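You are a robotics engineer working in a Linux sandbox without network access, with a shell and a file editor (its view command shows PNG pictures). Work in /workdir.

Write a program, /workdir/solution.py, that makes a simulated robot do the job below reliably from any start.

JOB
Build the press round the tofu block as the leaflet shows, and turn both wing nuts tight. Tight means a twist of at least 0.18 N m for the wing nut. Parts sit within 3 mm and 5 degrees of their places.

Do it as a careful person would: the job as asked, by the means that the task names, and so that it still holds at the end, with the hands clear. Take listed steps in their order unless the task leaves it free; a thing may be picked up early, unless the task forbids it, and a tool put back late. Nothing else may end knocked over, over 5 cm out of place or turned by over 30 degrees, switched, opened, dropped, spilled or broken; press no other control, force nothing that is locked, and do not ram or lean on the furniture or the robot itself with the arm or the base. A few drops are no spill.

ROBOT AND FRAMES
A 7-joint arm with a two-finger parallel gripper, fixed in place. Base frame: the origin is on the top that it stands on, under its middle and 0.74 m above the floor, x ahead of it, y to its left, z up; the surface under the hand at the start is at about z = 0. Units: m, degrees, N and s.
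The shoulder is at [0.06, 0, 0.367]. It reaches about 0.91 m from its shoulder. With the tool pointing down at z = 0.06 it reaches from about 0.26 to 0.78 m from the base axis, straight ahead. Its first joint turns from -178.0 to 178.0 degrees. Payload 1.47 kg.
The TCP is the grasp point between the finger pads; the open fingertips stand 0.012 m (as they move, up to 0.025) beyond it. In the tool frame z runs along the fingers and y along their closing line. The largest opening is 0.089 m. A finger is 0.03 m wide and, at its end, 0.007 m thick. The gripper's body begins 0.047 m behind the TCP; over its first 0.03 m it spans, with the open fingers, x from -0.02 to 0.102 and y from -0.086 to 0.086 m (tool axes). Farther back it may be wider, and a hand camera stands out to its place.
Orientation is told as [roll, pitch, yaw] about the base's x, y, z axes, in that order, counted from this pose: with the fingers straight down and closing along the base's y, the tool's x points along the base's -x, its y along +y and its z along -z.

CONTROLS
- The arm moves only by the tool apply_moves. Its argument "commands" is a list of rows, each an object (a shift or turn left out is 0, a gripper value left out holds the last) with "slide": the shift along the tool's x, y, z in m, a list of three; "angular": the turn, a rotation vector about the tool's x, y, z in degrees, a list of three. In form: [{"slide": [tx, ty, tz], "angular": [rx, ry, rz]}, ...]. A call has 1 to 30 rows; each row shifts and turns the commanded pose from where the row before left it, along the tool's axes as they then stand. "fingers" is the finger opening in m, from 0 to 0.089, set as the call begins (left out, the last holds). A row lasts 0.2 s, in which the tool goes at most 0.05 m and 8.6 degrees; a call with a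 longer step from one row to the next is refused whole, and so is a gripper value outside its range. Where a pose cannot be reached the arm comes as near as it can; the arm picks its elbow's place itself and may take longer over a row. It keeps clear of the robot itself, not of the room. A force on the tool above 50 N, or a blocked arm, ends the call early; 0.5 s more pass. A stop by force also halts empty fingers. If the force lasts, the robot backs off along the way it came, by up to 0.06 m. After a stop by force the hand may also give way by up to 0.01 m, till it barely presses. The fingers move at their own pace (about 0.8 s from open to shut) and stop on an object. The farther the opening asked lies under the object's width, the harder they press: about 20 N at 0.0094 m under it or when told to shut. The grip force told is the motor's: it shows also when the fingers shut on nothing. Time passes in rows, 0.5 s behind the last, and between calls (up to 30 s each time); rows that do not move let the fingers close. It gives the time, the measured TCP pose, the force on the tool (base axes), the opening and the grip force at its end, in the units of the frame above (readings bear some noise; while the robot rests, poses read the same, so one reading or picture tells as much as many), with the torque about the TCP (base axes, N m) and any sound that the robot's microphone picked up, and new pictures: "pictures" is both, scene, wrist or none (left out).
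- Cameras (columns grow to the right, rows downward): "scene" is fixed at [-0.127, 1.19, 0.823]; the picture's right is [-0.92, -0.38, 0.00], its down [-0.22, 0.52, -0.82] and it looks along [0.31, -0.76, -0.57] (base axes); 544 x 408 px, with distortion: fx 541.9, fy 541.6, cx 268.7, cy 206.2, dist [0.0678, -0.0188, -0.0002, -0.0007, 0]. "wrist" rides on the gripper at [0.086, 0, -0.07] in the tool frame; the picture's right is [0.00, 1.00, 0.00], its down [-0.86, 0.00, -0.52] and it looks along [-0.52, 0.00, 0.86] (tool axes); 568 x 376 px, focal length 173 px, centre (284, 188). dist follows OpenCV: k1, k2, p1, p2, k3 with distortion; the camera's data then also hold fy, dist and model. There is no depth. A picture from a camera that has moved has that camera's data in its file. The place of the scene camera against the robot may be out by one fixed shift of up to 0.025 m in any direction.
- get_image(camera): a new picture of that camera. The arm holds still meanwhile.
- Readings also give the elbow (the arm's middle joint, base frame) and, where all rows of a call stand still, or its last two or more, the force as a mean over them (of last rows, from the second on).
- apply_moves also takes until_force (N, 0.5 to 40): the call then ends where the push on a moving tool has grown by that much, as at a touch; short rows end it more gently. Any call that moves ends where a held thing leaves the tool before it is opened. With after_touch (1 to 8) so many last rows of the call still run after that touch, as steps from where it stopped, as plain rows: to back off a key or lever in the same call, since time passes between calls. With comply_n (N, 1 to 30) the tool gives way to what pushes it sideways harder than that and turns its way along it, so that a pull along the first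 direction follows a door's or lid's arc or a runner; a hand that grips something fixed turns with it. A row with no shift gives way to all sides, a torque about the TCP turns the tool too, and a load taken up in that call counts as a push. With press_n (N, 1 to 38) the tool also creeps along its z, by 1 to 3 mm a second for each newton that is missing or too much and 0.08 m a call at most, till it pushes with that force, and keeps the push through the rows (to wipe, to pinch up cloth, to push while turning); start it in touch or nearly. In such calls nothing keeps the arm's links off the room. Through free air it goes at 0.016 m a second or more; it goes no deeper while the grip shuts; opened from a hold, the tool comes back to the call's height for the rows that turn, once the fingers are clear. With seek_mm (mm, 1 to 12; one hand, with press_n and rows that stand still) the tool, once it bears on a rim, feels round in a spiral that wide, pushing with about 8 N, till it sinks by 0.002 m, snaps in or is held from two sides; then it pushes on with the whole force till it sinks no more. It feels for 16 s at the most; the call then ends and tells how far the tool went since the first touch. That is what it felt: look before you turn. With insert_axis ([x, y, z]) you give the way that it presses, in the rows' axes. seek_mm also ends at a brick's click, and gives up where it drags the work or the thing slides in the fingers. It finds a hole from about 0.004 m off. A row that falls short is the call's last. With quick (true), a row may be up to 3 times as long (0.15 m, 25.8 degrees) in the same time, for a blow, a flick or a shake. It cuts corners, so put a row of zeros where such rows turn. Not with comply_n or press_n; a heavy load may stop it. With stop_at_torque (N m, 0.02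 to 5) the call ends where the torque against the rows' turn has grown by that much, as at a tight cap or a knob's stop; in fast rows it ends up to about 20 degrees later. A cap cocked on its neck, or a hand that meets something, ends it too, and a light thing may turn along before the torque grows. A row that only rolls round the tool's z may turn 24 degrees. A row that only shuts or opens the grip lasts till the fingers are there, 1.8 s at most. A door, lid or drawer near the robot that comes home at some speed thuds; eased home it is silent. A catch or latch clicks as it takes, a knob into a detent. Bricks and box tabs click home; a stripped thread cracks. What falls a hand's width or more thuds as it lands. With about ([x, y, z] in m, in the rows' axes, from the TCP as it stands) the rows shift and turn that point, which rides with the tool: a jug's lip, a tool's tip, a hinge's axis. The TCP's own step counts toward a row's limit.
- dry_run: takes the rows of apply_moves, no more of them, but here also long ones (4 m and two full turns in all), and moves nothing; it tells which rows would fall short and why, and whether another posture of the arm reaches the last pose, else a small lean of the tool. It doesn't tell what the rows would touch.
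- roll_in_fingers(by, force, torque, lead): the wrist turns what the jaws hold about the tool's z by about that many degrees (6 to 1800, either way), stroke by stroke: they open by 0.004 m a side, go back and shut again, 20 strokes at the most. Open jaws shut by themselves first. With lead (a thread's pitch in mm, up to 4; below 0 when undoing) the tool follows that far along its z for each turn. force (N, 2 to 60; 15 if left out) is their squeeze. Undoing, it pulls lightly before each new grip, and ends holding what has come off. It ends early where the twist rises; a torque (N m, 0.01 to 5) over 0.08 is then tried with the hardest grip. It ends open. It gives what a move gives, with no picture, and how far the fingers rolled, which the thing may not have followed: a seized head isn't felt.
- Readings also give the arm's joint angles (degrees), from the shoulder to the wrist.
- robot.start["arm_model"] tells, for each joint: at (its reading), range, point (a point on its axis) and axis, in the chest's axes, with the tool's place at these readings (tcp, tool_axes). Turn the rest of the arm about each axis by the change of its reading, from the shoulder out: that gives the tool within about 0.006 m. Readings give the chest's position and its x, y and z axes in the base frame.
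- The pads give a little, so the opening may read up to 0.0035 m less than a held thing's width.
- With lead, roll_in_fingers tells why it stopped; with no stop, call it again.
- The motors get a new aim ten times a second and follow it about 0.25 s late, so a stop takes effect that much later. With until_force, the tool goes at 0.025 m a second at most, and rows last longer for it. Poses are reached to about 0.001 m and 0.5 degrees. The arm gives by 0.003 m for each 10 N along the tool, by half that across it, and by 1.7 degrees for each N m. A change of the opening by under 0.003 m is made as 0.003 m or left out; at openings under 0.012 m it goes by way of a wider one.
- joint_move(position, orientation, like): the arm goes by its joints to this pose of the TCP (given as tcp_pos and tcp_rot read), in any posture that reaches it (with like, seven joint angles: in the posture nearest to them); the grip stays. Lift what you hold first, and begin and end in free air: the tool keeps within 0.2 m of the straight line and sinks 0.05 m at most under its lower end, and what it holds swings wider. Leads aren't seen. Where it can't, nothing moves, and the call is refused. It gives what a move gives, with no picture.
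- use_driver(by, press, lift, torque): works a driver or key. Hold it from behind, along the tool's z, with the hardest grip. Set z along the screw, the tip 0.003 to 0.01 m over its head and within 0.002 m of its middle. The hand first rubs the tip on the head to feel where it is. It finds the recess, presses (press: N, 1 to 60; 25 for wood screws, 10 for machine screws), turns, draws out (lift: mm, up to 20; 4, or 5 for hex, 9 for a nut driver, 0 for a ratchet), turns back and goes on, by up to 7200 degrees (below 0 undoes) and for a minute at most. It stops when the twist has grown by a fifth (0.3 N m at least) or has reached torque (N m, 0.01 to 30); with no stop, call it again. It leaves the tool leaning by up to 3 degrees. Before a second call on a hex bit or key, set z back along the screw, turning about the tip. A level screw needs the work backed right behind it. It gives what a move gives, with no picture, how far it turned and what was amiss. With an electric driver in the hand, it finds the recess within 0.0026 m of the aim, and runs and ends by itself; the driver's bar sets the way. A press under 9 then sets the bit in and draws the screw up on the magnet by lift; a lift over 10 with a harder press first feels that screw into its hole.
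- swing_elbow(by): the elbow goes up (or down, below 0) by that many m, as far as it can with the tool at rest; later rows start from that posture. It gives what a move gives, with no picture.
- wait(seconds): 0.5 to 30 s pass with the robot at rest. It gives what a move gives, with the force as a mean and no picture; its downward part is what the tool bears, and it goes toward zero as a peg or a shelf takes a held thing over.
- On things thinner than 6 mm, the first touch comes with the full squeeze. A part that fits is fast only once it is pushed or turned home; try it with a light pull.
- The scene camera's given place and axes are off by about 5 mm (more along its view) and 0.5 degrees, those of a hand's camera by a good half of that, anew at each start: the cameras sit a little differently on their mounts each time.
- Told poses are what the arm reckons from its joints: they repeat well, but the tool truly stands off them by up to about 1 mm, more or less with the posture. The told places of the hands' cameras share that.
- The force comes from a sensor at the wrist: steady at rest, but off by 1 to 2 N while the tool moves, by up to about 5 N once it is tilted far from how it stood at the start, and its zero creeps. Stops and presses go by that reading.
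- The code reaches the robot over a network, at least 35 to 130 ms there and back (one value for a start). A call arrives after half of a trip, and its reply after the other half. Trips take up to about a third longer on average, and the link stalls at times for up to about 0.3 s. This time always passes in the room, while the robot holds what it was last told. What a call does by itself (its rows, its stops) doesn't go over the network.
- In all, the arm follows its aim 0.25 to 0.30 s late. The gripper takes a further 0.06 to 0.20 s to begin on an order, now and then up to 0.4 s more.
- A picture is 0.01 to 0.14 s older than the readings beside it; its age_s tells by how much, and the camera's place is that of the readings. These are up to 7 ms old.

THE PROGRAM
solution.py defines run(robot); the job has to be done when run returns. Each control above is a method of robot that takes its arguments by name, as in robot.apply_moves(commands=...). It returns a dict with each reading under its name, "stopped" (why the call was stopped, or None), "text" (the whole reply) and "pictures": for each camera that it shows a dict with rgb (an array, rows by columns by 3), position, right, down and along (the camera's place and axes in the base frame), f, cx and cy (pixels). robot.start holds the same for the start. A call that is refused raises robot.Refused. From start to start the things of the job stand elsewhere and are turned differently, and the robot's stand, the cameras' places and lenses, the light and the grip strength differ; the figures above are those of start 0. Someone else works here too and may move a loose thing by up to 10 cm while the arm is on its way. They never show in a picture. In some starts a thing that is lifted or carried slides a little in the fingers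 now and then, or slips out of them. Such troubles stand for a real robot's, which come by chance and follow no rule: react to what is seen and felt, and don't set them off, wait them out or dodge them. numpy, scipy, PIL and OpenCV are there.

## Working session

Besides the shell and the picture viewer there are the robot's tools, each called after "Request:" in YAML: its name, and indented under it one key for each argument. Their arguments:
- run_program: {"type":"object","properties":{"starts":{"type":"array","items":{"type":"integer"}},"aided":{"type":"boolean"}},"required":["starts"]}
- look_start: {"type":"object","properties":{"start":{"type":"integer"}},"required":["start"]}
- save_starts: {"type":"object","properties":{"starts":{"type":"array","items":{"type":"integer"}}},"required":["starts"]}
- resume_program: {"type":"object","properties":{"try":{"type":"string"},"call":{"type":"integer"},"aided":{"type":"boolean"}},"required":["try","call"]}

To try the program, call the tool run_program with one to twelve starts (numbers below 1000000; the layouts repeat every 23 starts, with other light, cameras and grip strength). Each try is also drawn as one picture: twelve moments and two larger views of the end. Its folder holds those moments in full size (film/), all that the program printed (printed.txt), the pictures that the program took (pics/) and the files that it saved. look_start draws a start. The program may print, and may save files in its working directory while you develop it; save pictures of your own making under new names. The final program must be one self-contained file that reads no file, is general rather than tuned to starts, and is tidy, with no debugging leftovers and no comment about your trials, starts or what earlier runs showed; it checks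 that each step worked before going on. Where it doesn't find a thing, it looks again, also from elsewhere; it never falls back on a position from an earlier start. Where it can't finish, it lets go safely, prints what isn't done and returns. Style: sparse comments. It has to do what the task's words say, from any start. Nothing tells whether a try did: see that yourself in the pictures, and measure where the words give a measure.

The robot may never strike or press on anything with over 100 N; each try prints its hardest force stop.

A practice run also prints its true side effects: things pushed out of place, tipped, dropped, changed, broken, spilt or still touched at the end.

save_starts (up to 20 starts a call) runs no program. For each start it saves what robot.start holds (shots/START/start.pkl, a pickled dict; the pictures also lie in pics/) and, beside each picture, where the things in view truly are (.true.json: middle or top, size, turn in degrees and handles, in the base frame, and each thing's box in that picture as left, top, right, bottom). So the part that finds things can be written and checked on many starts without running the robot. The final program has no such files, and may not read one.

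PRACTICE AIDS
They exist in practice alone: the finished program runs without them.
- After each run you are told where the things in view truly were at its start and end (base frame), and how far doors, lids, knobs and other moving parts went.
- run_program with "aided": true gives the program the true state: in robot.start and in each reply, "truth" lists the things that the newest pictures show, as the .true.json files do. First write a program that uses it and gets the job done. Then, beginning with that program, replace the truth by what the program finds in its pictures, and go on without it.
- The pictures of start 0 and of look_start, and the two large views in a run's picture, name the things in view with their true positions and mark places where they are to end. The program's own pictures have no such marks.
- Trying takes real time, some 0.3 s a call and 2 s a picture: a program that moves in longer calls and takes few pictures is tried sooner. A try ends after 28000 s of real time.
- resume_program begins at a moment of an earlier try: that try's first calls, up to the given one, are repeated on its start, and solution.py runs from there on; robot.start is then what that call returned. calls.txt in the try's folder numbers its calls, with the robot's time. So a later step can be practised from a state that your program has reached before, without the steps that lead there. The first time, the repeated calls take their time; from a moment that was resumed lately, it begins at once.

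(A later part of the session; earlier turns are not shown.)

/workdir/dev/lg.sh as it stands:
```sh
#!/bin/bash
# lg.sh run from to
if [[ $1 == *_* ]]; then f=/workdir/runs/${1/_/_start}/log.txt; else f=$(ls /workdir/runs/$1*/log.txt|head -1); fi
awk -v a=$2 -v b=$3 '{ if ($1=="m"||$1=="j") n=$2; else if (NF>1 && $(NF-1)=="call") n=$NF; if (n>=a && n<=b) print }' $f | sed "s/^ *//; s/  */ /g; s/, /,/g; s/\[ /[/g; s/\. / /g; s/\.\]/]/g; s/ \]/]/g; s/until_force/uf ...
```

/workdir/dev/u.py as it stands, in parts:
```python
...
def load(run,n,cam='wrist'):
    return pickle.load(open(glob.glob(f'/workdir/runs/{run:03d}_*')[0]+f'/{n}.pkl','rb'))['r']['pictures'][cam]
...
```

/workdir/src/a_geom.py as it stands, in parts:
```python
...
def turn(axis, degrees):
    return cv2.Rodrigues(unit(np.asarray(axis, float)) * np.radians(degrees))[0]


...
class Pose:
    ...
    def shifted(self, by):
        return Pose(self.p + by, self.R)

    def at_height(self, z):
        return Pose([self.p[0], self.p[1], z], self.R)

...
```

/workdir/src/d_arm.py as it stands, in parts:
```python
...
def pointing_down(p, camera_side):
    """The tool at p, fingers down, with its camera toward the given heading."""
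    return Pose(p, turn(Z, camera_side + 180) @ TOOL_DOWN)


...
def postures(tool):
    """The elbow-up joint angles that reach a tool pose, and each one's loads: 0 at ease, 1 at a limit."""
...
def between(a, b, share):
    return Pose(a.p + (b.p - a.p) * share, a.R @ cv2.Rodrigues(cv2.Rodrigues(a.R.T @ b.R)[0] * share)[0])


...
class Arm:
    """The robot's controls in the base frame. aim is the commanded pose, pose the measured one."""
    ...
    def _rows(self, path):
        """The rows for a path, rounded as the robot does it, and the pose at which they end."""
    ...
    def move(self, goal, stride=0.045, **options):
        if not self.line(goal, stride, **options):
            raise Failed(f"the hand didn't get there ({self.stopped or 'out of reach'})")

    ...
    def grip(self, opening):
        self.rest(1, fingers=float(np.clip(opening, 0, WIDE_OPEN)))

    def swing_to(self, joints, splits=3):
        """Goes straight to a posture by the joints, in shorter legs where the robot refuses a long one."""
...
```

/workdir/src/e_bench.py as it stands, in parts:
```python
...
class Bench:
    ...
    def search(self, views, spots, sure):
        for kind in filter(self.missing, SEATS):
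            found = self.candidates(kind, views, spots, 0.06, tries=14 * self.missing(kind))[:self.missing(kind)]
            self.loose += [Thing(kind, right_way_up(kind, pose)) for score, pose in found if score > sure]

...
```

```bash
cd /workdir; dev/lg.sh 025_0 192 232 200; echo; dev/lg.sh 025_9 102 110 200; echo;  dev/lg.sh 025_2 149 160 200
```

```text
m 192 1 [0 0 0] {fingers: 0.0} [419.3 485.3 77.6] [0.1,-20.2,92.8] w 9.9 g 20.0 F [0.2,-0.4,0.2] T [0.04,-0.05,-0.02] 
m 193 5 [-5.5 0 -15] {} [418.6 484.7 93.9] [0.1,-20.2,92.8] w 9.9 g 19.7 F [-0.3,-0.4,-0.5] T [0.05,-0.05,-0.05] 
= inspect_grip 0.7694 vs grasp [0.8 0.4 -0.4] rpy [-0.1 0 0.3] TRUE d [1.5 0.1 -0.4] yaw -87.0 tilt 1 v50
> line_up [-52 0 55] rpy [0 0 -90] call 194
> travel [258.4 131.9 253.4] rpy [-179.8 20 -5.9] [258.4 131.9 96.3] rpy [-179.8 20 -5.9] call 194
m 195 9 [-54.5 -0.1 -149.8] {} [419.3 484.4 253.5] [0.2,-20.1,92.7] w 9.9 g 20.3 F [-0.4,-0.3,-0.3] T [0.02,-0.06,-0.06] 
j 196 [408 380 266] [21 -27 3 154 12 71 24] [15 35 2 -34 13 -23 67] w 0.0 g 15.2 the held thing left the tool; the commanded pose is now the heard: thud
! travel Failed(the arm stopped on its way (the held thing left the tool; the commanded pose is now the measured one))
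! line_up Failed(the arm stopped on its way (the held thing left the tool; the commanded pose is now the measured one))
> recover short side [418.5 493.1 52.6] rpy [-0.2 0.2 -86.9]  [0.4189 0.4937 0.037] call 196
> let_go call 196
m 197 1 [0 0 0] {fingers: 0.02} [404.1 384.3 265.4] [-0.6,-20.0,114.2] w 20.0 g 0.1 F [-0.3,-0.6,0.4] T [0.06,-0.06,-0.05] 
m 198 4 [-12 0 -32.9] {} [404.3 384.3 300.7] [-0.7,-20.0,114.1] w 20.0 g 0.0 F [-0.4,-0.7,0.4] T [0.07,-0.07,-0.05] 
m 199 1 [0 0 0] {fingers: 0.089} [404.3 384.3 300.6] [-0.6,-20.0,114.1] w 88.8 g 0.1 F [-0.2,-0.8,0.3] T [0.09,-0.05,-0.05] 
> look_round [0.4189 0.4937 0.037] call 199
> look_at [0.4189 0.4937 0.037] -80 call 199
> travel [379.6 523.4 250] rpy [180 0 -26] call 199
j 200 [380 524 250] [60 32 -2 86 1 62 84] [0 0 -0 -0 0 0 0] w 88.8 g 0.0 
> look_at [0.4189 0.4937 0.037] 80 call 201
> travel [459.3 465.5 250] rpy [180 0 134] call 201
j 202 [459 466 250] [48 32 2 86 -1 62 -84] [-1 -0 2 0 -1 -0 0] w 88.8 g 0.1 
lid [217.9 -200.9 30] rpy [0 0 90]
bar [484.2 -184.6 15.6] rpy [15.2 -1.2 95.6]
collar [384.5 -44.7 16] rpy [-0 0 2.3]
collar [277.1 -144.1 16] rpy [-0 -0 -0.4]
wing nut [279.2 -287.2 19.5] rpy [94.4 6.5 -117.5]
wing nut [302.1 -211.5 19.2] rpy [88.3 -0.5 62.3]
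short side [489.4 434.3 12.3] rpy [86.5 5.2 46.8]
> find short side call 203
> approach short side [489.4 434.3 12.3] rpy [86.5 5.2 46.8]  call 203
> travel [503.3 449.6 197] rpy [180 0 77.1] [503.3 449.6 37.1] rpy [180 0 77.1] [503.3 449.6 27.3] rpy [180 0 77.1] call 203
j 204 [503 449 197] [46 39 -1 84 1 58 -32] [0 0 -1 -0 1 0 -0] w 88.8 g 0.1 
m 205 5 [0 0 99.9] {fingers: 0.0863} [503.7 449.5 97] [-0.1,-0.1,-103.0] w 86.0 g 0.0 F [-0.2,0.0,0.5] T [-0.01,-0.04,-0.02] 
= recognise 0.7212 short side [488.8 433.3 12.2] rpy [93.7 6.1 46.6] TRUE d [0.8 -0.7 -0.8] yaw -133.0 tilt 95 v53
m 207 9 [-1.3 -0.3 44.2] {uf: 6} [503 448.5 52.6] [-0.1,-0.1,-104.0] w 86.0 g 0.1 F [-0.1,0.1,0.6] T [-0.03,-0.02,-0.02] 
= recognise 0.7998 short side [489 433.1 12] rpy [96.1 6.1 46.5] TRUE d [1 -0.9 -1] yaw -133.0 tilt 95 v54
> take short side [489 433.1 12] rpy [96.1 6.1 46.5]  call 208
m 209 2 [-0.2 0.2 6] {fingers: 0.0718} [503 447.6 47] [-0.1,-0.1,-103.9] w 72.0 g 0.0 F [-0.1,0.4,0.7] T [-0.06,-0.02,-0.02] 
m 210 8 [0 0 14.7] {uf: 4} [503.1 448.5 38.1] [-0.2,-0.1,-103.9] w 72.0 g 0.2 F [0.0,0.2,1.5] T [-0.03,0.05,-0.02] stopped in row 7 F
! take Failed(the fingers met something on their way down to the short side)
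> recover short side [489 433.1 12] rpy [96.1 6.1 46.5]  [0.4894 0.4343 0.0123] call 210
m 211 10 [0 0 -164.8] {} [502.7 448.3 202.3] [-0.1,-0.1,-104.0] w 72.0 g 0.0 F [0.0,0.3,0.3] T [-0.05,0.0,-0.03] 
m 212 1 [0 0 0] {fingers: 0.089} [502.9 448.5 202.5] [-0.1,-0.1,-104.0] w 88.8 g 0.2 F [-0.2,0.3,0.5] T [-0.05,-0.02,-0.03] 
> look_round [0.489 0.4331 0.012] call 212
> look_at [0.489 0.4331 0.012] -80 call 212
> travel [455.2 469 250] rpy [180 0 -34.7] call 212
j 213 [455 468 250] [51 32 -2 86 1 62 84] [1 -0 -1 0 0 -0 -0] w 88.8 g 0.1 
> look_at [0.489 0.4331 0.012] 80 call 214
> travel [525.2 399.7 250] rpy [180 0 125.3] call 214
j 215 [525 400 250] [39 32 2 86 -1 62 -84] [-2 0 3 0 -2 -0 1] w 88.8 g 0.1 
lid [217.9 -200.9 30] rpy [0 0 90]
bar [484.2 -184.6 15.6] rpy [15.2 -1.2 95.6]
collar [384.5 -44.7 16] rpy [-0 0 2.3]
collar [277.1 -144.1 16] rpy [-0 -0 -0.4]
wing nut [279.2 -287.2 19.5] rpy [94.4 6.5 -117.5]
wing nut [302.1 -211.5 19.2] rpy [88.3 -0.5 62.3]
short side [489.5 433.7 12.4] rpy [93.3 6 46.8]
> find short side call 216
> approach short side [489.5 433.7 12.4] rpy [93.3 6 46.8]  call 216
> travel [503.4 448.9 197] rpy [-180 0 -103.6] [503.4 448.9 40.7] rpy [-180 0 -103.6] [503.4 448.9 29.7] rpy [-180 0 -103.6] call 216
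j 217 [504 449 197] [54 39 -12 84 9 58 144] [1 0 -1 -0 1 0 -0] w 88.8 g 0.0 
m 218 5 [0 0 96.3] {fingers: 0.0784} [503.4 448.9 100.3] [0.1,0.0,76.2] w 78.0 g 0.1 F [-0.1,0.0,0.5] T [-0.01,-0.01,-0.02] 
= recognise 0.8088 short side [489.7 434 10.9] rpy [95.2 4.1 46.5] TRUE d [1.7 -0 -2.1] yaw -133.0 tilt 95 v57
m 220 11 [-0.3 -0.3 50.4] {uf: 6} [504.2 449 50.4] [0.1,0.0,76.2] w 78.0 g 0.1 F [0.2,0.0,0.6] T [0.01,0.03,-0.03] 
= recognise 0.7219 short side [489.6 434 11.3] rpy [95.2 4.1 46.7] TRUE d [1.6 -0 -1.7] yaw -133.0 tilt 95 v58
> take short side [489.6 434 11.3] rpy [95.2 4.1 46.7]  call 221
m 222 2 [0 0.2 6] {fingers: 0.0811} [504 449.4 44.1] [0.0,-0.1,76.3] w 80.8 g 0.0 F [-0.1,0.4,0.4] T [-0.06,-0.03,-0.02] 
m 223 8 [0 0 15.1] {uf: 4} [503.8 449.1 29.2] [0.1,0.0,76.3] w 80.8 g 0.1 F [0.2,0.1,0.8] T [-0.01,0.03,-0.03] 
m 224 10 [0 0 7] {uf: 3} [503.7 449.1 25.4] [0.2,0.0,76.3] w 81.2 g 0.4 F [-0.1,0.1,1.5] T [-0.03,0.06,-0.02] stopped in row 9 F
m 225 1 [0 0 -2.6] {} [503.7 449.2 27.7] [0.0,0.0,76.3] w 80.8 g 0.1 F [0.0,0.2,0.6] T [-0.03,-0.01,-0.02] 
m 226 1 [0 0 0] {fingers: 0.0571} [504.3 452.5 33.2] [-0.3,-0.4,76.3] w 59.6 g 5.3 F [-1.6,2.0,7.0] T [-0.09,-0.11,-0.06] 
m 227 5 [-0.1 -0.1 -16] {} [503.7 448.7 39.4] [0.1,0.0,76.2] w 56.8 g 0.3 F [-0.5,0.2,0.7] T [0.01,-0.02,-0.04] stopped in row 4: the held thing left the tool; the commande
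! inspect_grip Lost("the short side isnt in the fingers")
! take Lost("the short side isnt in the fingers")
> recover short side [489.6 434 11.3] rpy [95.2 4.1 46.7]  [0.4895 0.4337 0.0124] call 228
> let_go call 228
m 229 1 [0 0 0] {fingers: 0.0811} [503.9 448.9 39.8] [0.1,0.0,76.2] w 80.8 g 0.1 F [0.0,0.2,0.6] T [-0.02,0.0,-0.03] 
m 230 4 [0 0 -35] {} [504 448.4 74.4] [0.0,0.0,76.2] w 80.8 g 0.1 F [-0.2,0.1,0.9] T [-0.03,-0.04,-0.02] 
m 231 8 [0 0.2 -125.8] {} [503.3 448.3 200.7] [0.0,0.0,76.2] w 80.8 g 0.1 F [0.0,0.1,0.5] T [-0.02,0.0,-0.02] 
m 232 1 [0 0 0] {fingers: 0.089} [503.2 448.3 200.7] [0.0,0.0,76.2] w 88.8 g 0.0 F [0.1,0.2,0.5] T [-0.03,0.01,-0.02] 
> look_round [0.4895 0.4337 0.0124] call 232
> look_at [0.4895 0.4337 0.0124] -80 call 232
> travel [455.2 469 250] rpy [180 0 -34.7] call 232

m 102 5 [0 0 -16] {} [273.2 602.2 98.6] [0.0,0.0,-89.9] w 10.1 g 28.1 F [0.8,-0.9,-0.7] T [0.13,0.1,-0.01] 
= inspect_grip 0.7923 vs grasp [0.5 -0.3 -0.4] rpy [-0 -0.2 0.1] TRUE d [-1.1 0.7 0.3] yaw -90.0 tilt 0 v30
> line_up [0 -36 51] rpy [0 0 180] call 103
> travel [317.6 291.4 258.3] rpy [180 -0.2 74] [317.6 291.4 93.3] rpy [180 -0.2 74] call 103
m 104 9 [0 0 -159.6] {} [272.7 601.4 258.4] [0.0,0.0,-89.9] w 10.1 g 27.8 F [0.5,-0.9,-0.6] T [0.13,0.07,-0.01] 
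j 105 [334 451 282] [46 -10 3 140 1 50 -26] [13 23 -3 -31 -1 8 4] w 0.0 g 22.1 the held thing left the tool; the commanded pose is now the heard: thud
! travel Failed(the arm stopped on its way (the held thing left the tool; the commanded pose is now the measured one))
! line_up Failed(the arm stopped on its way (the held thing left the tool; the commanded pose is now the measured one))
> recover long side [272.9 601.7 56.3] rpy [-0 -0.2 -89.8]  [0.2732 0.6019 0.041] call 105
> let_go call 105
m 106 1 [0 0 0] {fingers: 0.022} [327 455.8 281.2] [0.1,0.6,-97.9] w 21.8 g 0.0 F [0.6,-1.0,0.0] T [0.16,0.09,-0.01] 
m 107 4 [0.4 0 -35] {} [327.2 456 316.5] [0.1,0.6,-97.9] w 21.8 g 0.0 F [0.4,-0.9,-0.2] T [0.14,0.05,0.0] 
m 108 1 [0 0 0] {fingers: 0.089} [327.2 456 316.1] [0.1,0.6,-97.9] w 88.5 g 0.1 F [0.3,-0.8,0.0] T [0.12,0.02,0.0] 
> look_round [0.2732 0.6019 0.041] call 108
> look_at [0.2732 0.6019 0.041] -80 call 108
> travel [217.7 592.7 250] rpy [180 0 -9.5] call 108
j 109 [218 593 250] [76 32 -2 86 1 62 84] [0 0 -0 -0 0 0 0] w 88.9 g 0.0 
> look_at [0.2732 0.6019 0.041] 80 call 110
> travel [310.5 559.8 250] rpy [180 0 150.5] call 110

m 149 5 [5.5 0 -15] {} [757.2 171.1 93.8] [0.0,20.2,-137.4] w 9.9 g 28.0 F [-0.3,-0.1,-1.6] T [0.06,-0.11,0.0] 
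= inspect_grip 0.5364 vs grasp [0.9 -0.3 -1.6] rpy [0 -0.2 0.1] TRUE d [0.1 -1 7.3] yaw -138.0 tilt 1 v43
> line_up [-52 0 55] rpy [0 0 90] call 150
> travel [474.9 -15.4 254.5] rpy [-180 -20.2 -46.2] [474.9 -15.4 97.5] rpy [-180 -20.2 -46.2] call 150
m 151 10 [7.3 -27.8 -168.5] {} [701 156.4 254.7] [-0.1,20.2,-137.4] w 9.9 g 28.2 F [-0.3,-0.3,-1.1] T [0.07,-0.09,0.01] 
j 152 [684 138 259] [36 -14 -32 146 -38 38 78] [-27 38 35 -44 50 -3 -111] w 0.0 g 22.5 the held thing left the tool; the commanded pose is now the heard: thud
! travel Failed(the arm stopped on its way (the held thing left the tool; the commanded pose is now the measured one))
! line_up Failed(the arm stopped on its way (the held thing left the tool; the commanded pose is now the measured one))
> recover short side [763.1 177 51.3] rpy [0 0 -137.3]  [0.7648 0.1797 0.037] call 152
> let_go call 152
m 153 1 [0 0 0] {fingers: 0.02} [684.5 138 258.3] [-0.1,20.0,-145.3] w 20.0 g 0.0 F [-0.4,-0.6,-1.0] T [0.11,-0.11,0.02] 
m 154 4 [12 0 -32.9] {} [684.6 137.7 293.8] [-0.1,20.0,-145.3] w 20.0 g 0.0 F [0.0,-0.4,-1.2] T [0.09,-0.06,0.03] 
m 155 1 [0 0 0] {fingers: 0.089} [684.7 137.6 293.8] [-0.1,20.0,-145.3] w 88.8 g 0.1 F [0.1,-0.5,-1.0] T [0.11,-0.06,0.03] 
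> look_round [0.7648 0.1797 0.037] call 155
> look_at [0.7648 0.1797 0.037] -80 call 155
> travel [679 208.7 250] rpy [180 0 -65.7] call 155
j 156 [679 208 250] [19 41 -1 72 1 68 84] [0 0 -0 -0 0 0 -0] w 88.8 g 0.0 
> look_at [0.7648 0.1797 0.037] 80 call 157
> travel [703.3 113.2 250] rpy [180 0 94.3] call 157
j 158 [704 113 250] [9 41 1 72 -1 68 -84] [-1 0 1 -0 -1 -0 1] w 88.8 g 0.0 
lid [123 -187.1 28.4] rpy [-0.2 0.3 78.1]
bar [328.3 -221.3 17.9] rpy [0 0 43.2]
collar [409.5 -251.4 9.7] rpy [87.1 1.4 51.7]
collar [384.7 -85 16] rpy [-0 0 -2.6]
wing nut [162.9 -302 5.9] rpy [98.5 -6.1 -84.3]
wing nut [257.3 -152 18.3] rpy [90.6 0.5 -72.3]
short side [692.1 152.2 37] rpy [0 -0 41.9]
> find short side call 159
> approach short side [692.1 152.2 37] rpy [0 -0 41.9]  call 159
> travel [685.3 146.2 201.4] rpy [-180 -20 41.9] [685.3 146.2 92.6] rpy [-180 -20 41.9] [685.3 146.2 77.9] rpy [-180 -20 41.9] call 159
j 160 [686 146 202] [8 31 4 102 16 31 -44] [-0 -0 0 0 -0 -0 0] w 88.8 g 0.0 
```

```bash
cd /workdir; dev/lg.sh 025_9 40 56 170 | cut -c1-150; echo; dev/lg.sh 025_6 42 54 150; echo;  dev/lg.sh 025_3 42 53 150
```

```text
m 41 10 [-8.6 -0.3 47.2] {uf: 6} [226.7 89.2 78.8] [0.0,10.0,-5.1] w 67.9 g 0.2 F [0.3,0.0,0.7] T [-0.01,0.02,0.01] 
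= recognise 0.855 tofu [225.8 88.8 27.7] rpy [-0 0 175] TRUE d [-1.2 -0.2 -0.3] yaw 175.0 tilt 0 v16
> take tofu [225.8 88.8 27.7] rpy [-0 0 175]  call 42
m 43 2 [-1.1 -0.2 5.9] {fingers: 0.068} [226.3 88.8 72.5] [0.0,10.0,-5.2] w 67.9 g 0.1 F [0.7,-0.1,0.8] T [0.01,0.07,0.01] 
m 44 13 [-4.4 0 25] {uf: 4} [226.6 88.8 47.6] [0.0,10.0,-5.1] w 67.9 g 0.1 F [0.2,0.1,0.6] T [-0.03,0.0,0.0] 
> squeeze_gently call 44
m 45 4 [0 0 0] {fingers: 0.0568} [226.7 88.8 47.6] [0.0,10.0,-5.1] w 56.9 g 0.1 F [0.1,0.1,0.6] T [-0.02,0.0,0.0] 
m 46 4 [0 0 0] {fingers: 0.0537} [226.6 88.8 47] [0.0,10.0,-5.1] w 53.8 g 0.8 F [0.1,-0.3,-0.3] T [0.03,0.03,-0.01] stopped in row 4: the held thing l
m 47 4 [0 0 0] {fingers: 0.0506} [226.7 88.9 47.1] [0.0,10.0,-5.1] w 51.1 g 3.2 F [0.0,-0.2,1.0] T [0.05,0.05,-0.02] 
m 48 4 [0 0 0] {fingers: 0.0475} [226.6 88.8 46.8] [0.0,10.1,-5.1] w 49.9 g 2.9 F [0.7,-0.4,0.3] T [0.06,0.06,0.0] stopped in row 4: the held thing le
m 49 6 [0 0 0] {} [226.5 88.8 46.8] [0.0,10.1,-5.1] w 51.5 g 8.4 F [0.6,-0.6,0.4] T [0.02,-0.01,-0.01] stopped in row 4: the held thing left the tool;
m 50 4 [2.8 0 -15.8] {} [226.2 88.5 63.1] [0.0,9.8,-5.2] w 49.1 g 2.9 F [0.5,-0.4,1.3] T [0.08,0.0,0.0] stopped in row 4: the held thing left the tool
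= inspect_grip 0.3744 vs grasp [1.8 -0.2 -9.6] rpy [1.3 1.4 -0.1] TRUE d [-1.8 -0.1 5.9] yaw 175.0 tilt 0 v17
> line_up [0 0 46] rpy [0 0 0] call 51
> travel [281.1 298.6 231.8] rpy [178.6 -11.4 74.5] [281.1 298.6 75.1] rpy [178.6 -11.4 74.5] call 51
m 52 10 [29 0 -168] {} [225.7 88.6 131.1] [0.1,9.8,-5.2] w 47.2 g 0.1 F [0.3,-0.8,0.0] T [0.12,0.04,-0.02] stopped in row 4: the held thing left the t
j 53 [396 205 283] [12 -22 17 150 21 38 -166] [2 0 -2 0 -2 -0 1] w 47.2 g 0.1 
j 54 [306 333 300] [40 -22 13 150 13 32 -32] [0 0 -0 0 -0 -0 0] w 47.2 g 0.1 
j 55 [281 299 232] [40 -18 13 155 13 32 -32] [0 -0 -0 0 0 -0 -0] w 47.2 g 0.0 
! inspect_grip Lost("the tofu isnt in the fingers")
! sight Lost("the tofu isnt in the fingers")
! line_up Lost("the tofu isnt in the fingers")
> recover tofu [224.2 88.9 33.9] rpy [1.3 1.6 174.7]  [0.2256 0.0893 0.0278] call 56
> let_go call 56

> take tofu [225.2 61.1 27.8] rpy [-0 0 76.8]  call 42
m 43 2 [-0.7 0 6] {fingers: 0.068} [224.9 61.6 72.9] [0.1,10.1,76.7] w 67.5 g 0.0 F [-0.1,-0.2,-0.1] T [0.01,0.01,-0.01] 
m 44 13 [-4.4 0 24.9] {uf: 4} [225.4 61.9 47.8] [0.0,10.0,76.7] w 67.5 g 0.1 F [0.0,-0.4,-0.1] T [0.04,0.03,-0.01] 
> squeeze_gently call 44
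m 45 4 [0 0 0] {fingers: 0.0568} [225.6 61.9 47.8] [0.0,10.0,76.7] w 56.8 g 0.9 F [1.6,-0.6,0.1] T [0.04,0.04,-0.03] 
m 46 4 [0 0 0] {fingers: 0.0537} [225.1 61.8 47.6] [-0.1,10.0,76.6] w 53.5 g 2.7 F [0.5,0.5,0.4] T [0.02,-0.02,-0.03] 
m 47 4 [0 0 0] {fingers: 0.0506} [225 61.7 47.1] [-0.1,10.0,76.6] w 52.5 g 3.7 F [-0.1,0.0,-0.1] T [-0.03,0.0,0.0] stopped in row 4: the held thing le
m 48 4 [0 0 0] {fingers: 0.0475} [225.1 61.8 47.6] [-0.2,10.0,76.6] w 54.0 g 4.5 F [1.2,-1.1,0.6] T [0.04,-0.08,0.01] stopped in row 4: the held thing
m 49 6 [0 0 0] {} [225.3 61.7 48] [-0.2,10.0,76.6] w 48.8 g 4.2 F [-0.5,-0.2,0.6] T [0.04,-0.1,0.03] 
m 50 5 [2.8 -0.1 -15.8] {} [225.1 61.6 64] [-0.2,10.0,76.6] w 48.8 g 4.3 F [0.1,0.0,-2.2] T [-0.02,0.02,-0.01] 
= inspect_grip 0.5633 vs grasp [-0.7 -2.5 -1.1] rpy [0.7 -0.9 0.6] TRUE d [2.3 -1 -0.8] yaw -103.0 tilt 0 v17
> line_up [0 0 46] rpy [0 0 0] call 51
> travel [303.4 283.7 223.4] rpy [-179.3 -10.9 -17.8] [303.4 283.7 66.7] rpy [-179.3 -10.9 -17.8] call 51
m 52 9 [27.9 -0.6 -158.3] {} [225.3 61.3 224.6] [-0.2,9.9,76.6] w 48.8 g 3.8 F [0.1,0.2,-1.6] T [-0.03,0.02,-0.01] 
j 53 [304 284 223] [54 14 6 118 163 -46 -92] [-3 0 4 -0 -1 -0 1] w 48.8 g 4.1 
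= inspect_grip 0.4237 vs grasp [-0.3 -1.6 -1.4] rpy [1 -2.2 0.9] TRUE d [0.9 1.5 -1.3] yaw -18.0 tilt 1 v18
= locate_base 0.7031 [304.9 285.2 -0] rpy [0 -0 162.9] TRUE d [-1.1 -0.8 -70] yaw -18.0 tilt 0
= sight None [304.9 285.2 -0] rpy [0 -0 162.9] TRUE d [-1.1 -0.8 -70] yaw -18.0 tilt 0

> take tofu [241.3 131.4 27.8] rpy [0 -0 23.8]  call 42
m 43 2 [-1.1 -0.3 5.9] {fingers: 0.068} [249.7 135.3 72.3] [-0.1,10.2,23.9] w 67.7 g 0.0 F [0.0,0.1,0.1] T [-0.01,-0.01,0.0] 
m 44 17 [-5.8 0 32.7] {uf: 4} [249.2 135.3 39.5] [-0.1,10.2,23.9] w 67.7 g 0.0 F [0.2,0.1,0.3] T [-0.01,0.01,-0.01] 
> squeeze_gently call 44
m 45 4 [0 0 0] {fingers: 0.0568} [249.2 135.3 39.5] [-0.1,10.2,23.9] w 56.9 g 0.1 F [0.4,0.1,0.3] T [-0.01,0.04,-0.01] 
m 46 4 [0 0 0] {fingers: 0.0537} [249.2 135.3 39.7] [-0.1,10.2,23.8] w 54.0 g 0.7 F [0.5,-0.1,0.8] T [-0.02,0.04,-0.02] 
m 47 4 [0 0 0] {fingers: 0.0506} [249.3 135.3 39.8] [-0.1,10.2,23.8] w 51.1 g 3.1 F [0.3,0.1,1.5] T [-0.04,-0.01,-0.02] 
m 48 4 [0 0 0] {fingers: 0.0475} [249.3 135.3 40] [-0.1,10.2,23.8] w 49.0 g 5.0 F [0.8,0.0,0.8] T [0.04,0.07,-0.08] 
m 49 6 [0 0 0] {} [249.4 135.3 40] [-0.1,10.2,23.8] w 49.0 g 4.9 F [0.6,0.0,1.0] T [0.02,-0.02,-0.06] 
m 50 5 [2.8 0 -15.8] {} [249.8 135.4 56.2] [-0.1,10.1,23.8] w 49.0 g 4.8 F [0.0,0.0,-1.7] T [0.01,-0.03,-0.02] 
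= inspect_grip 0.5916 vs grasp [0.3 1.7 -1.1] rpy [-1.1 -1.5 -0.2] TRUE d [0.2 1.5 -0.7] yaw -156.0 tilt 0 v17
> line_up [0 0 46] rpy [0 0 180] call 51
> travel [291.9 311.8 215.3] rpy [178.8 -11.5 87.9] [291.9 311.8 58.6] rpy [178.8 -11.5 87.9] call 51
m 52 10 [28 0 -159] {} [249.2 135.3 217.4] [0.1,10.0,23.8] w 49.0 g 4.5 F [0.6,0.1,-2.0] T [-0.02,0.07,-0.01] 
j 53 [292 311 216] [62 13 -17 120 -163 -39 126] [1 -0 -1 0 0 -0 -2] w 47.2 g 0.0 the held thing left the tool; the commanded pose is now the heard: th
! travel Failed(the arm stopped on its way (the held thing left the tool; the commanded pose is now the measured one))
! line_up Failed(the arm stopped on its way (the held thing left the tool; the commanded pose is now the measured one))
> recover tofu [241.2 133.5 43.3] rpy [-1.2 -1.4 23.6]  [0.2407 0.1315 0.0277] call 53
> let_go call 53
```

```bash
cd /workdir; for f in runs/*/log.txt; do grep -A7 '> squeeze_gently' $f | python3 -c "
import sys,re
out=[]
for l in sys.stdin:
    if 'squeeze' in l: out.append(['$f'[5:-8]])
    m=re.search(r'\} t \S+ \[.*?(\S+)\s*\] (\[.*?\]) w (\S+) g (\S+)',l)
    if m:
        if len(out[-1])==1: out[-1]+=[m[1],m[2]]
        out[-1].append(m[3]+'/'+m[4]+('!' if 'left' in l else ''))
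for o in out: print(*o)
"; done; dev/lg.sh 025_1 36 46 180
```

```text
015_start9 47.9 [0.0, 10.0, -5.4] 56.9/0.1 53.0/1.5 51.1/3.2 49.5/5.0 49.5/4.4 49.1/4.3
016_start5 39.2 [-0.1, 20.2, -7.1] 56.8/0.1 53.6/0.2 51.7/2.0 49.2/4.2 49.2/4.7 49.2/3.3
016_start9 47.4 [-0.1, 9.9, -5.1] 56.9/0.1 47.2/7.9 53.8/0.5! 53.8/0.7 53.8/0.4 53.8/1.0 53.8/0.6
016_start9 39.7 [0.1, 20.0, -5.3] 57.3/0.3 53.0/1.0 51.1/3.0 49.1/4.1 49.1/4.5 49.1/4.3
025_start0 49.3 [-6.2, 15.1, -91.4] 57.3/1.4 54.5/1.6 51.9/3.5 50.4/4.4 50.4/4.7 50.4/4.4
025_start0 29.2 [0.0, 10.0, -180.0] 56.8/0.1 53.6/0.1 50.8/0.1 47.6/0.0 47.6/0.0 47.6/0.2
025_start0 29.1 [0.1, 9.8, 175.8] 56.8/0.1 54.0/1.1 51.9/2.4 49.1/4.4 49.1/4.9 49.1/2.8
025_start2 39.5 [-0.1, 10.0, 27.5] 56.8/0.0 53.1/1.1 50.4/3.5 48.3/5.9 48.3/5.8 48.3/5.1
025_start3 39.5 [-0.1, 10.2, 23.9] 56.9/0.1 54.0/0.7 51.1/3.1 49.0/5.0 49.0/4.9 49.0/4.8
025_start3 64.9 [0.7, 9.6, -88.1] 56.9/0.1 54.0/1.1! 50.8/2.5 49.0/5.2 49.0/5.0 49.0/4.0
025_start3 64.9 [0.5, 10.0, -86.9] 56.9/0.1 54.0/0.9! 50.8/3.3 49.0/5.3 49.0/5.3 49.0/4.4
025_start4 49.2 [-6.1, 15.1, -93.1] 57.3/0.1 54.1/1.6 51.5/4.0 49.7/5.1 49.7/5.7 49.7/5.2
025_start6 47.8 [0.0, 10.0, 76.7] 56.8/0.9 53.5/2.7 52.5/3.7! 54.0/4.5! 48.8/4.2 48.8/4.3
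025_start7 40.2 [0.0, 20.1, 17.7] 56.8/0.1 53.2/1.4 50.4/3.4 48.4/6.1 48.4/5.7 48.4/5.4
025_start9 47.6 [0.0, 10.0, -5.1] 56.9/0.1 53.8/0.8! 51.1/3.2 49.9/2.9! 51.5/8.4! 49.1/2.9!
025_start9 44.2 [-0.1, 7.1, -6.2] 56.9/0.2 53.8/0.2 50.7/2.0 48.0/3.3 48.0/3.2 48.0/3.3
j 36 [301 -58 250] [-12 -42 -1 165 -1 57 -80] [-1 0 0 -0 0 -0 -0] w 88.7 g 0.1 
long side [187.9 511.7 40.9] rpy [-0 -0 -89.2]
long side [263.4 512.1 41] rpy [-0 -0 -89.7]
short side [338.3 512.3 37] rpy [-0 -0 -89.6]
short side [413.4 512.7 37] rpy [-0 -0 -89.6]
tofu [202.1 3.7 27.7] rpy [-0 0 85.2]
bar [390.4 -88.4 18] rpy [-0 -0 85.1]
collar [435.7 -158.8 16] rpy [-0 -0 -7]
collar [315.6 69.8 16] rpy [-0 0 -2]
wing nut [269.7 -5.9 18.8] rpy [84.4 -0 -98.8]
wing nut [328.3 -41 18.7] rpy [84.6 -1.8 -44.9]
lid [190.2 -141.4 30] rpy [0 0 85.2]
> mount_part tofu call 37
> find tofu call 37
> approach tofu [202.1 3.7 27.7] rpy [-0 0 85.2]  call 37
> travel [208.6 4.2 209.4] rpy [167.6 -14.7 -91.6] [208.6 4.2 75.6] rpy [167.6 -14.7 -91.6] [203 4.7 49.2] rpy [167.6 -14.7 -91.6] call 37
j 38 [208 4 209] [24 -4 -4 151 168 -51 -58] [1 0 -1 0 -0 0 0] w 88.7 g 0.1 
m 39 4 [-18.7 -15.3 69.7] {fingers: 0.064} [208.4 4.2 135.6] [12.4,14.7,88.5] w 63.9 g 0.1 F [0.6,-0.4,-0.4] T [0.04,0.11,-0.03] 
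= recognise 0.8904 tofu [204.1 1.6 27.7] rpy [-0 0 85.3] TRUE d [0.1 0.6 -0.3] yaw -94.0 tilt 0 v15
m 41 10 [-10.1 -12.1 45.5] {uf: 6} [211.1 2.2 87.5] [12.4,14.7,88.5] w 63.9 g 0.1 F [0.2,0.0,-0.5] T [-0.02,0.06,-0.01] 
= recognise 0.8656 tofu [204 1.5 27.8] rpy [0 0 85.3] TRUE d [-0 0.5 -0.2] yaw -94.0 tilt 0 v16
> take tofu [204 1.5 27.8] rpy [0 0 85.3]  call 42
m 43 2 [-1.5 -2.4 5.8] {fingers: 0.064} [212 1.7 81] [12.4,14.6,88.4] w 63.9 g 0.0 F [-0.1,-0.1,-0.3] T [-0.01,0.0,0.01] 
m 44 17 [-8.5 0 31.6] {uf: 4} [206.8 2.5 58.4] [12.4,14.6,88.5] w 63.9 g 0.0 F [-0.1,0.2,-0.6] T [-0.06,0.02,0.0] 
! take Failed(the fingers met something on their way down to the tofu)
> recover tofu [204 1.5 27.8] rpy [0 0 85.3]  [0.2021 0.0037 0.0277] call 44
m 45 8 [39.3 32.4 -147.5] {} [206.8 2.5 58.4] [12.4,14.7,88.5] w 63.9 g 0.0 F [-0.1,0.1,-0.6] T [-0.04,0.03,0.0] 
m 46 1 [0 0 0] {fingers: 0.089} [206.8 2.5 58.4] [12.4,14.6,88.5] w 88.7 g 0.1 F [-0.1,0.2,-0.7] T [-0.05,0.03,0.01] 
> look_round [0.204 0.0015 0.0278] call 46
> look_at [0.204 0.0015 0.0278] -80 call 46
> travel [270.8 51.5 250] rpy [180 0 -79.4] call 46
```

```bash
cd /workdir; ls runs/025_start1; sed -n 43,47p runs/025_start1/calls.txt | cut -c1-300; dev/lg.sh 025_1 52 60 180 | grep -v rpy.*'\]$'; dev/lg.sh 025_0 38 52 150| grep -v '^> \|= rec'; dev/lg.sh 025_0 53 76 150 | grep -v '^m'
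```

```text
calls.txt
film
film.png
log.txt
pics
printed.txt
solution.py
states.pkl
views.pkl
43 89.6 s apply_moves
44 93.7 s apply_moves
45 94.5 s apply_moves
46 95.7 s apply_moves
47 98.1 s apply_moves
> find tofu call 52
> approach tofu [202.6 2.6 27.7] rpy [-0 0 85.4]  call 52
> travel [208.9 1 210.9] rpy [-167.6 -14.7 82.2] [208.9 1 75.6] rpy [-167.6 -14.7 82.2] [203.3 1.5 49.1] rpy [-167.6 -14.7 82.2] call 52
j 53 [210 2 211] [-32 -6 9 153 -165 -51 62] [0 -0 -0 0 0 0 0] w 88.7 g 0.1 
m 54 4 [-19.1 15.7 71.1] {fingers: 0.064} [209.3 1.4 136] [-12.3,14.7,-97.8] w 63.9 g 0.0 F [-0.3,0.2,-0.4] T [0.0,-0.01,0.0] 
= recognise 0.8706 tofu [203.6 0.9 27.7] rpy [-0 0 85.1] TRUE d [-0.4 -0.1 -0.3] yaw -94.0 tilt 0 v19
m 56 10 [-13.6 11.1 44.7] {uf: 6} [210.7 -0.6 87.7] [-12.4,14.7,-98.2] w 63.9 g 0.1 F [-0.3,0.5,-0.2] T [-0.06,-0.02,0.0] 
= recognise 0.8621 tofu [203.7 1 27.7] rpy [0 0 85.1] TRUE d [-0.3 -0 -0.3] yaw -94.0 tilt 0 v20
> take tofu [203.7 1 27.7] rpy [0 0 85.1]  call 57
m 58 2 [-1.5 2.6 5.8] {fingers: 0.064} [212.2 -0 81] [-12.4,14.7,-98.3] w 63.9 g 0.1 F [-0.2,0.2,-0.6] T [-0.01,0.0,0.0] 
m 59 17 [-8.4 0 31.7] {uf: 4} [210.4 -0.5 73.4] [-12.4,14.7,-98.3] w 63.9 g 0.0 F [-0.4,0.0,-0.3] T [0.01,-0.03,-0.02] 
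! take Failed(the fingers met something on their way down to the tofu)
> recover tofu [203.7 1 27.7] rpy [0 0 85.1]  [0.2026 0.0026 0.0277] call 59
m 60 8 [36.1 -29.6 -134.5] {} [209.8 0.4 216.1] [-12.3,14.7,-98.2] w 63.9 g 0.0 F [-0.5,-0.2,-0.4] T [0.04,-0.05,-0.03] 
j 38 [221 -56 205] [-39 -3 4 149 -168 -49 46] [4 0 -4 -0 -0 0 0] w 88.8 g 0.1 
m 39 4 [-18.9 7.7 70.5] {fingers: 0.064} [220.4 -56.5 132.3] [-6.4,15.1,-91.5] w 64.0 g 0.0 F [0.0,-0.5,-0.1] T [0.06,0.0,-0.03] 
m 41 10 [-12.1 5.5 46.1] {uf: 6} [221.2 -56.2 84.1] [-6.3,15.0,-91.5] w 64.0 g 0.0 F [0.1,-0.7,-0.3] T [0.1,0.0,-0.02] 
m 43 2 [-1.4 1 5.8] {fingers: 0.064} [222.1 -56 78.3] [-6.3,15.0,-91.4] w 64.0 g 0.1 F [-0.2,-0.5,-0.1] T [0.06,-0.03,-0.02] 
m 44 15 [-7.6 -0.1 28.4] {uf: 4} [218.9 -56.5 48.9] [-6.3,15.1,-91.4] w 64.0 g 0.0 F [0.2,-0.4,-0.2] T [0.04,0.03,-0.01] 
m 45 4 [0 0 0] {fingers: 0.0568} [218.3 -56 49.3] [-6.2,15.1,-91.4] w 57.3 g 1.4 F [1.3,0.0,0.1] T [0.03,-0.07,0.0] 
m 46 4 [0 0 0] {fingers: 0.0537} [218.2 -56 49.4] [-6.1,15.1,-91.4] w 54.5 g 1.6 F [-0.6,-0.6,0.5] T [0.03,-0.05,-0.02] 
m 47 4 [0 0 0] {fingers: 0.0506} [218.2 -56.1 49.5] [-6.1,15.0,-91.4] w 51.9 g 3.5 F [-0.3,-0.4,0.2] T [0.01,-0.05,-0.04] 
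m 48 4 [0 0 0] {fingers: 0.0475} [218.3 -56.2 49.6] [-6.1,15.0,-91.4] w 50.4 g 4.4 F [0.2,-0.3,0.0] T [0.02,0.03,-0.03] 
m 49 6 [0 0 0] {} [218.3 -56.2 49.6] [-6.1,15.0,-91.4] w 50.4 g 4.7 F [0.6,-0.2,0.3] T [0.02,0.02,-0.02] 
m 50 4 [4.1 -1.7 -15.4] {} [218.3 -56.5 65] [-6.1,15.0,-91.4] w 50.4 g 4.4 F [0.1,-0.3,-2.0] T [0.04,0.01,-0.02] 
= inspect_grip 0.4829 vs grasp [0.7 3.5 -10.6] rpy [3.1 8.3 0.5] TRUE d [-1.5 0.3 -11.1] yaw -90.0 tilt 1 v17
m 52 10 [45.5 -18.4 -169.6] {} [218.2 -55.3 241.9] [-6.1,15.0,-91.4] w 50.4 g 4.3 F [-0.1,-0.4,-2.2] T [0.08,-0.03,-0.02] 
j 53 [236 -66 266] [-29 -22 -6 150 -170 -52 49] [-0 0 0 0 0 0 -0] w 50.0 g 4.7 
refused joint_move it found no way there; nothing moved [63 -22 -14 150 156 -33 -112]
j 54 [551 79 600] [17 -22 -10 150 -7 -42 -31] [-2 0 1 -0 -1 0 1] w 50.0 g 4.2 
j 55 [292 165 255] [63 -22 -14 150 156 -33 -112] [1 -0 -0 0 -2 -0 3] w 50.0 g 4.1 
j 56 [400 258 234] [63 11 -14 121 156 -33 -112] [-4 0 5 -0 -1 -1 1] w 49.6 g 3.5 
= inspect_grip 0.592 vs grasp [0.2 3.2 -15.7] rpy [7 8.4 0.9] TRUE d [3.1 -0.2 -13.3] yaw -180.0 tilt 8 v18
> lower call 58
> let_go call 60
> find tofu call 62
> approach tofu [405.3 260.3 17.7] rpy [-0 0 0.4]  call 62
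> travel [396.3 260.2 207.3] rpy [180 -10 0.4] [396.3 260.2 56.7] rpy [180 -10 0.4] [396.3 260.2 29.5] rpy [180 -10 0.4] call 62
j 64 [397 260 207] [27 22 21 110 159 -44 -120] [-3 0 4 0 -2 -0 2] w 63.6 g 0.0 
= recognise 0.8109 tofu [404.2 259.3 17.7] rpy [-0 -0 0.2] TRUE d [1.2 0.3 -0.3] yaw -180.0 tilt 0 v19
= recognise 0.3322 tofu [404 259.3 17.7] rpy [-0 -0 0.1] TRUE d [-30 93.3 -0.3] yaw 176.0 tilt 0 v20
> take tofu [404 259.3 17.7] rpy [-0 -0 0.1]  call 68
> squeeze_gently call 70
! inspect_grip Lost("the tofu isnt in the fingers")
! take Lost("the tofu isnt in the fingers")
```

```bash
cd /workdir; grep -l dry_run dev/*.py; grep -h -B3 -A12 dry_run $(grep -l dry_run dev/*.py | tail -1) | head -60; ls shots | wc -l; cat dev/v.py; cat tmp/layouts.py | head -20; cat mk.sh; cat dev/common.py | head -30
```

```text
dev/e3.py
dev/lib0.py
        pickle.dump({'r':r,'p':s.p,'R':s.R},open(f'{name}.pkl','wb'))
        return r
    def dry(s,p,R):
        return s.robot.dry_run(commands=s.rows(p,R,0.15,25))
    def say(s,t=''):
        r=s.r; print(t,'p',r['tcp_pos'],r['tcp_rot'],'F',r['ft_force'],'T',r['ft_torque'],'w',r['gripper_width'],r['gripper_force'],'stop',r['stopped'])
def find(r,name):
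    t=r['truth']; t=t['things'] if isinstance(t,dict) else t
    return [x for x in t if x['name']==name]
23
import sys,glob,pickle,json
exec(''.join(open(f).read() for f in sorted(glob.glob('/workdir/src/*.py'))))
from u import load,loadpic,tile
np.set_printoptions(suppress=True,linewidth=200,precision=4)
def draw(view,items,scale=3,crop=None,others=(),gamma=0.7):
    im=cv2.resize((255*(view.rgb[:,:,::-1]/255.)**gamma).astype(np.uint8)*1,None,fx=scale,fy=scale,interpolation=cv2.INTER_CUBIC)
    cs,_=cv2.findContours(cv2.resize(view.clear,None,fx=scale,fy=scale),cv2.RETR_LIST,cv2.CHAIN_APPROX_SIMPLE); cv2.drawContours(im,cs,-1,(255,128,0),1)
    allp=[]
    for solid,pose in items:
        e=Edges(view,solid,pose,[o for o in list(items)+list(others) if o[1] is not pose],2)
        for p,a in zip(e.pixels,e.agreement()):
            q=(p+0.5)*scale-0.5; allp.append(q)
            cv2.circle(im,tuple((q*16).astype(int)),20,(0,int(255*a),int(255*(1-a))),-1,cv2.LINE_AA,4)
    if crop and allp:
        c=(np.min(allp,0)+np.max(allp,0))/2; im=cv2.getRectSubPix(im,(crop,crop) if np.isscalar(crop) else crop,tuple(c.round()))
    return im
def show(p): return f"{(p.p*1000).round(1)} rpy {Rotation.from_matrix(p.R).as_euler('xyz',degrees=True).round(1)}"
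def data(s):
    return pickle.load(open(sorted(glob.glob(f'/workdir/runs/*_start{s}/data.pkl'))[-1],'rb'))
def told(c):
    U,_,V=np.linalg.svd(np.stack([c['right'],c['down'],c['along']],1)); return Pose(c['position'],U@V)
def cal(s):
    c=pickle.load(open('/workdir/dev/cal.pkl','rb'))[s]; return Pose(c[0],c[1]),Pose(c[2],c[3])
def views(s,tag,d=None):
    d=d or data(s); B,seat=cal(s)
    return [View(x['pic'],told(x['pic'])@seat,Pose(x['p'],x['R']),x['w']) for x in d['D'] if x['tag'] in ([tag] if isinstance(tag,str) else tag)]
NAMES={'tofu':'tofu block','lid':'press lid','bar':'press bar','collar':'black collar','nut':'wing nut','long side':'long mould side','short side':'short mould side','base':'tofu press base','green':'green board','teal':'teal board','leaflet':'tofu press leaflet'}
BOARDS=[RACK,BOARD]
KINDS={BASE:['tofu press base'],BOARDS[0]:['green board'],BOARDS[1]:['teal board'],LEAFLET:['tofu press leaflet'],TOFU:['tofu block'],LONG_SIDE:['long mould side'],SHORT_SIDE:['short mould side'],LID:['press lid'],BAR:['press bar'],COLLAR:['black collar'],NUT:['wing nut']}
def truths(d,k): return [t for n in KINDS[k] for t in d['truth'][n]]
def err(d,k,P): return min(np.linalg.norm((P.p-t['centre'])[:2]) for t in truths(d,k))*1000
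cv2.setNumThreads(1)
import json,pickle,numpy as np
def things(s):
    seen={}
    for c in ['scene','wrist']:
        for t in json.load(open(f'/workdir/shots/{s}/pics/000_{c}.true.json'))['things']:
            seen[(t['name'],tuple(t['centre']))]=t
    return [seen[k] for k in sorted(seen)]
if __name__=='__main__':
    names=set()
    for s in range(23):
        for t in things(s): names.add((t['name'],tuple(t['size'])))
    print(sorted(names))
    for n in ['tofu press base','tofu block','press lid','press bar','black collar','wing nut','long mould side','short mould side']:
        print(n)
        for s in range(23):
            print('  ',s,' | '.join(f"{t['centre'][0]:.2f},{t['centre'][1]:.2f},{t['centre'][2]:.3f} r{np.hypot(t['centre'][0]-.06,t['centre'][1]):.2f} y{t['yaw']:.0f} t{t['tilt']}" for t in things(s) if t['name']==n))
#!/bin/bash
cd /workdir; if [ $# -eq 0 ]; then cat src/*.py > solution.py; else cat src/*.py dev/common.py "$@" > solution.py; fi; python3 -c "exec(open('solution.py').read())"

import pickle
np.set_printoptions(suppress=True,linewidth=200,precision=4)
def show(p): return f"{(p.p*1000).round(1)} rpy {Rotation.from_matrix(p.R).as_euler('xyz',degrees=True).round(1)}"
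TRUTH={}
def note(r):
    t=r.get('truth') or []
    for n in set(x['name'] for x in t):
        new=[x for x in t if x['name']==n]
        old=[o for o in TRUTH.get(n,[]) if all(np.linalg.norm(np.subtract(o['centre'],x['centre']))>0.005 for x in new)]
        TRUTH[n]=(new+old)[:2 if n in('wing nut','black collar') or 'side' in n else 1]
LOG=open('log.txt','w') if __name__!='__main__' else None
def log(*a): print(*a,file=LOG,flush=True)
```

```bash
cd /workdir; python3 tmp/layouts.py | awk '/^tofu block/{f=1} /^press bar/{f=0} f' | paste -sd' ' | sed 's/  */ /g'; grep -h -B6 -A8 dry_run dev/e3.py; python3 - <<'E'
import pickle
d=pickle.load(open('/workdir/shots/1/start.pkl','rb'))
print([j['range'] for j in d['arm_model']['joints']] if 'joints' in d['arm_model'] else d['arm_model'])
E
```

```text
tofu block 0 0.22,-0.06,0.028 r0.17 y-90 t0 1 0.20,0.00,0.028 r0.14 y-94 t0 2 0.26,-0.03,0.028 r0.21 y27 t0 3 0.24,0.13,0.028 r0.22 y-156 t0 4 0.21,0.07,0.028 r0.17 y-91 t0 5 -0.01,-0.25,0.028 r0.26 y-8 t0 6 0.23,0.06,0.028 r0.18 y-104 t0 7 0.19,-0.42,0.028 r0.44 y18 t0 8 0.21,0.04,0.028 r0.16 y-89 t0 9 0.23,0.09,0.028 r0.19 y175 t0 10 0.24,-0.05,0.028 r0.18 y123 t0 11 0.24,0.06,0.028 r0.19 y129 t0 12 0.21,0.10,0.028 r0.18 y-89 t0 13 0.20,0.03,0.028 r0.14 y-90 t0 14 0.17,-0.17,0.028 r0.20 y152 t0 15 0.11,-0.22,0.028 r0.22 y179 t0 16 0.25,0.02,0.028 r0.19 y42 t0 17 0.20,-0.01,0.028 r0.14 y-90 t0 18 0.21,0.05,0.028 r0.16 y-92 t0 19 0.27,-0.07,0.028 r0.22 y39 t0 20 0.20,0.04,0.028 r0.15 y-89 t0 21 0.24,-0.27,0.024 r0.32 y-172 t12 22 0.27,-0.02,0.028 r0.21 y29 t0 press lid 0 0.22,-0.20,0.030 r0.25 y-90 t0 1 0.19,-0.14,0.030 r0.20 y-94 t0 2 0.12,-0.19,0.030 r0.20 y-102 t0 3 0.22,-0.02,0.030 r0.16 y-92 t0 4 0.21,-0.08,0.030 r0.17 y-91 t0 5 -0.18,-0.24,0.030 r0.34 y26 t0 6 0.22,-0.10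,0.030 r0.19 y-90 t0 7 0.21,-0.55,0.030 r0.57 y-35 t0 8 0.26,-0.21,0.028 r0.29 y-51 t9 9 0.21,-0.12,0.030 r0.19 y-87 t0 10 0.21,-0.25,0.030 r0.30 y-16 t0 11 0.22,-0.09,0.030 r0.18 y-80 t0 12 0.23,-0.08,0.030 r0.19 y34 t0 13 0.23,-0.13,0.030 r0.21 y-8 t0 14 0.02,-0.29,0.030 r0.29 y-133 t0 15 -0.09,-0.24,0.030 r0.28 y-163 t0 16 0.24,-0.11,0.030 r0.21 y100 t0 17 0.23,-0.24,0.030 r0.29 y-47 t0 18 0.23,-0.12,0.030 r0.21 y0 t0 19 0.10,-0.23,0.030 r0.23 y28 t0 20 0.22,-0.13,0.030 r0.21 y-127 t0 21 0.25,-0.11,0.030 r0.22 y-95 t0 22 0.20,-0.12,0.030 r0.18 y-110 t0
    a.travel([0.3,0,0.15],rpy(0,0,180))
    t=time.time()
    for w in [0.089,0.03]:
      a.grip(w)
      for name,R in [('cam out',rpy(0,0,180)),('cam out p15',rot([0,1,0],15)@rpy(0,0,180)),('cam side',rpy(0,0,90)),('side lean15',rot([0,1,0],15)@rpy(0,0,90)),('side lean25',rot([0,1,0],25)@rpy(0,0,90)),('side tilt40',rpy(0,40,90))]:
        rows=a.rows([0.3,0,0.04],R,0.1,20)+[{'slide':(R.T@[-0.007,0,0]).tolist()}]*22
        r=robot.dry_run(commands=rows); print(w,name,len(rows)-22,r['text'][:30],r['text'][r['text'].find('('):][:130])
    print('time',time.time()-t)
    c=robot.start['pictures']['scene']
    a.travel([0.33,0.1,0.45],rpy(0,0,180))
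    p=c['position']+c['along']*0.36
    print(p,c['right'],c['down'],c['along'])
    z=-c['right']
    for k,x in enumerate([c['along'],-c['down']]):
        R=np.stack([x,np.cross(z,x),z],1); U,_,V=np.linalg.svd(R); R=U@V
{'at': [72.07, -33.21, -51.3, 136.23, -27.37, 68.58, -143.24], 'range': [[-175.0, 175.0], [-116.0, 118.0], [-175.0, 175.0], [-3.0, 181.0], [-175.0, 175.0], [-95.0, 178.0], [-175.0, 175.0]], 'point': [[0.06, 0.0, 0.0], [0.06, 0.0, 0.0], [0.0106, -0.1527, 0.2452], [0.058, -0.1392, 0.2632], [0.3553, 0.0372, 0.2013], [0.3553, 0.0372, 0.2013], [0.4162, 0.0823, 0.1042]], 'axis': [[0.0, 0.0, 1.0], [-0.9514, 0.3079, 0.0], [-0.1686, -0.5211, 0.8367], [-0.3938, 0.8138, 0.4275], [0.7468, 0.5544, -0.3674], [-0.5961, 0.8029, -0.0001], [-0.0018, -0.0015, -1.0]], 'slides': [False, False, False, False, False, False, False], 'tcp': [0.4159, 0.0821, -0.0456], 'tool_axes': [[-1.0, 0.0029, 0.0018], [0.0029, 1.0, -0.0015], [-0.0018, -0.0015, -1.0]]}
```

```bash
cd /workdir; cat > dev/e9.py <<'E'
import re
def run(robot):
    a=Arm(robot); rng=np.random.default_rng(0); D=[]
    a.move(a.aim.at_height(0.3))
    for side in (90,0,-90):
        home=pointing_down([0.31,0.0,0.22],side)
        J,L=postures(home); ok=(J[:,5]<0)&(J[:,4]>0); q=J[ok][np.argmin((L[ok]**8).sum(1))]
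        a.swing_to(q)
        for w in (0.089,0.03):
            a.grip(w)
            for k in range(40):
                yaw,lean,pitch,z=(0,[0,8,16,24,32][k],0,0.045) if k<5 else (rng.uniform(-40,40),rng.uniform(0,25),rng.uniform(-20,20),rng.uniform(0.03,0.12))
                P=Pose([0.275,0.0,z],turn(Y,lean)@turn(X,pitch)@turn(Z,yaw)@home.R)
                path=[between(home,P,0.5),P]+[P.shifted(-X*0.005*i) for i in range(1,29)]
                r=robot.dry_run(commands=a._rows(path)[0])
                D.append((side,w,yaw,lean,pitch,z,P.p,P.R,r['text']))
                if k==0 and side==90: print(list(r),r['text'][:700])
    pickle.dump(D,open('dry.pkl','wb'))
E
./mk.sh dev/e9.py
```

```text
(no output)
```

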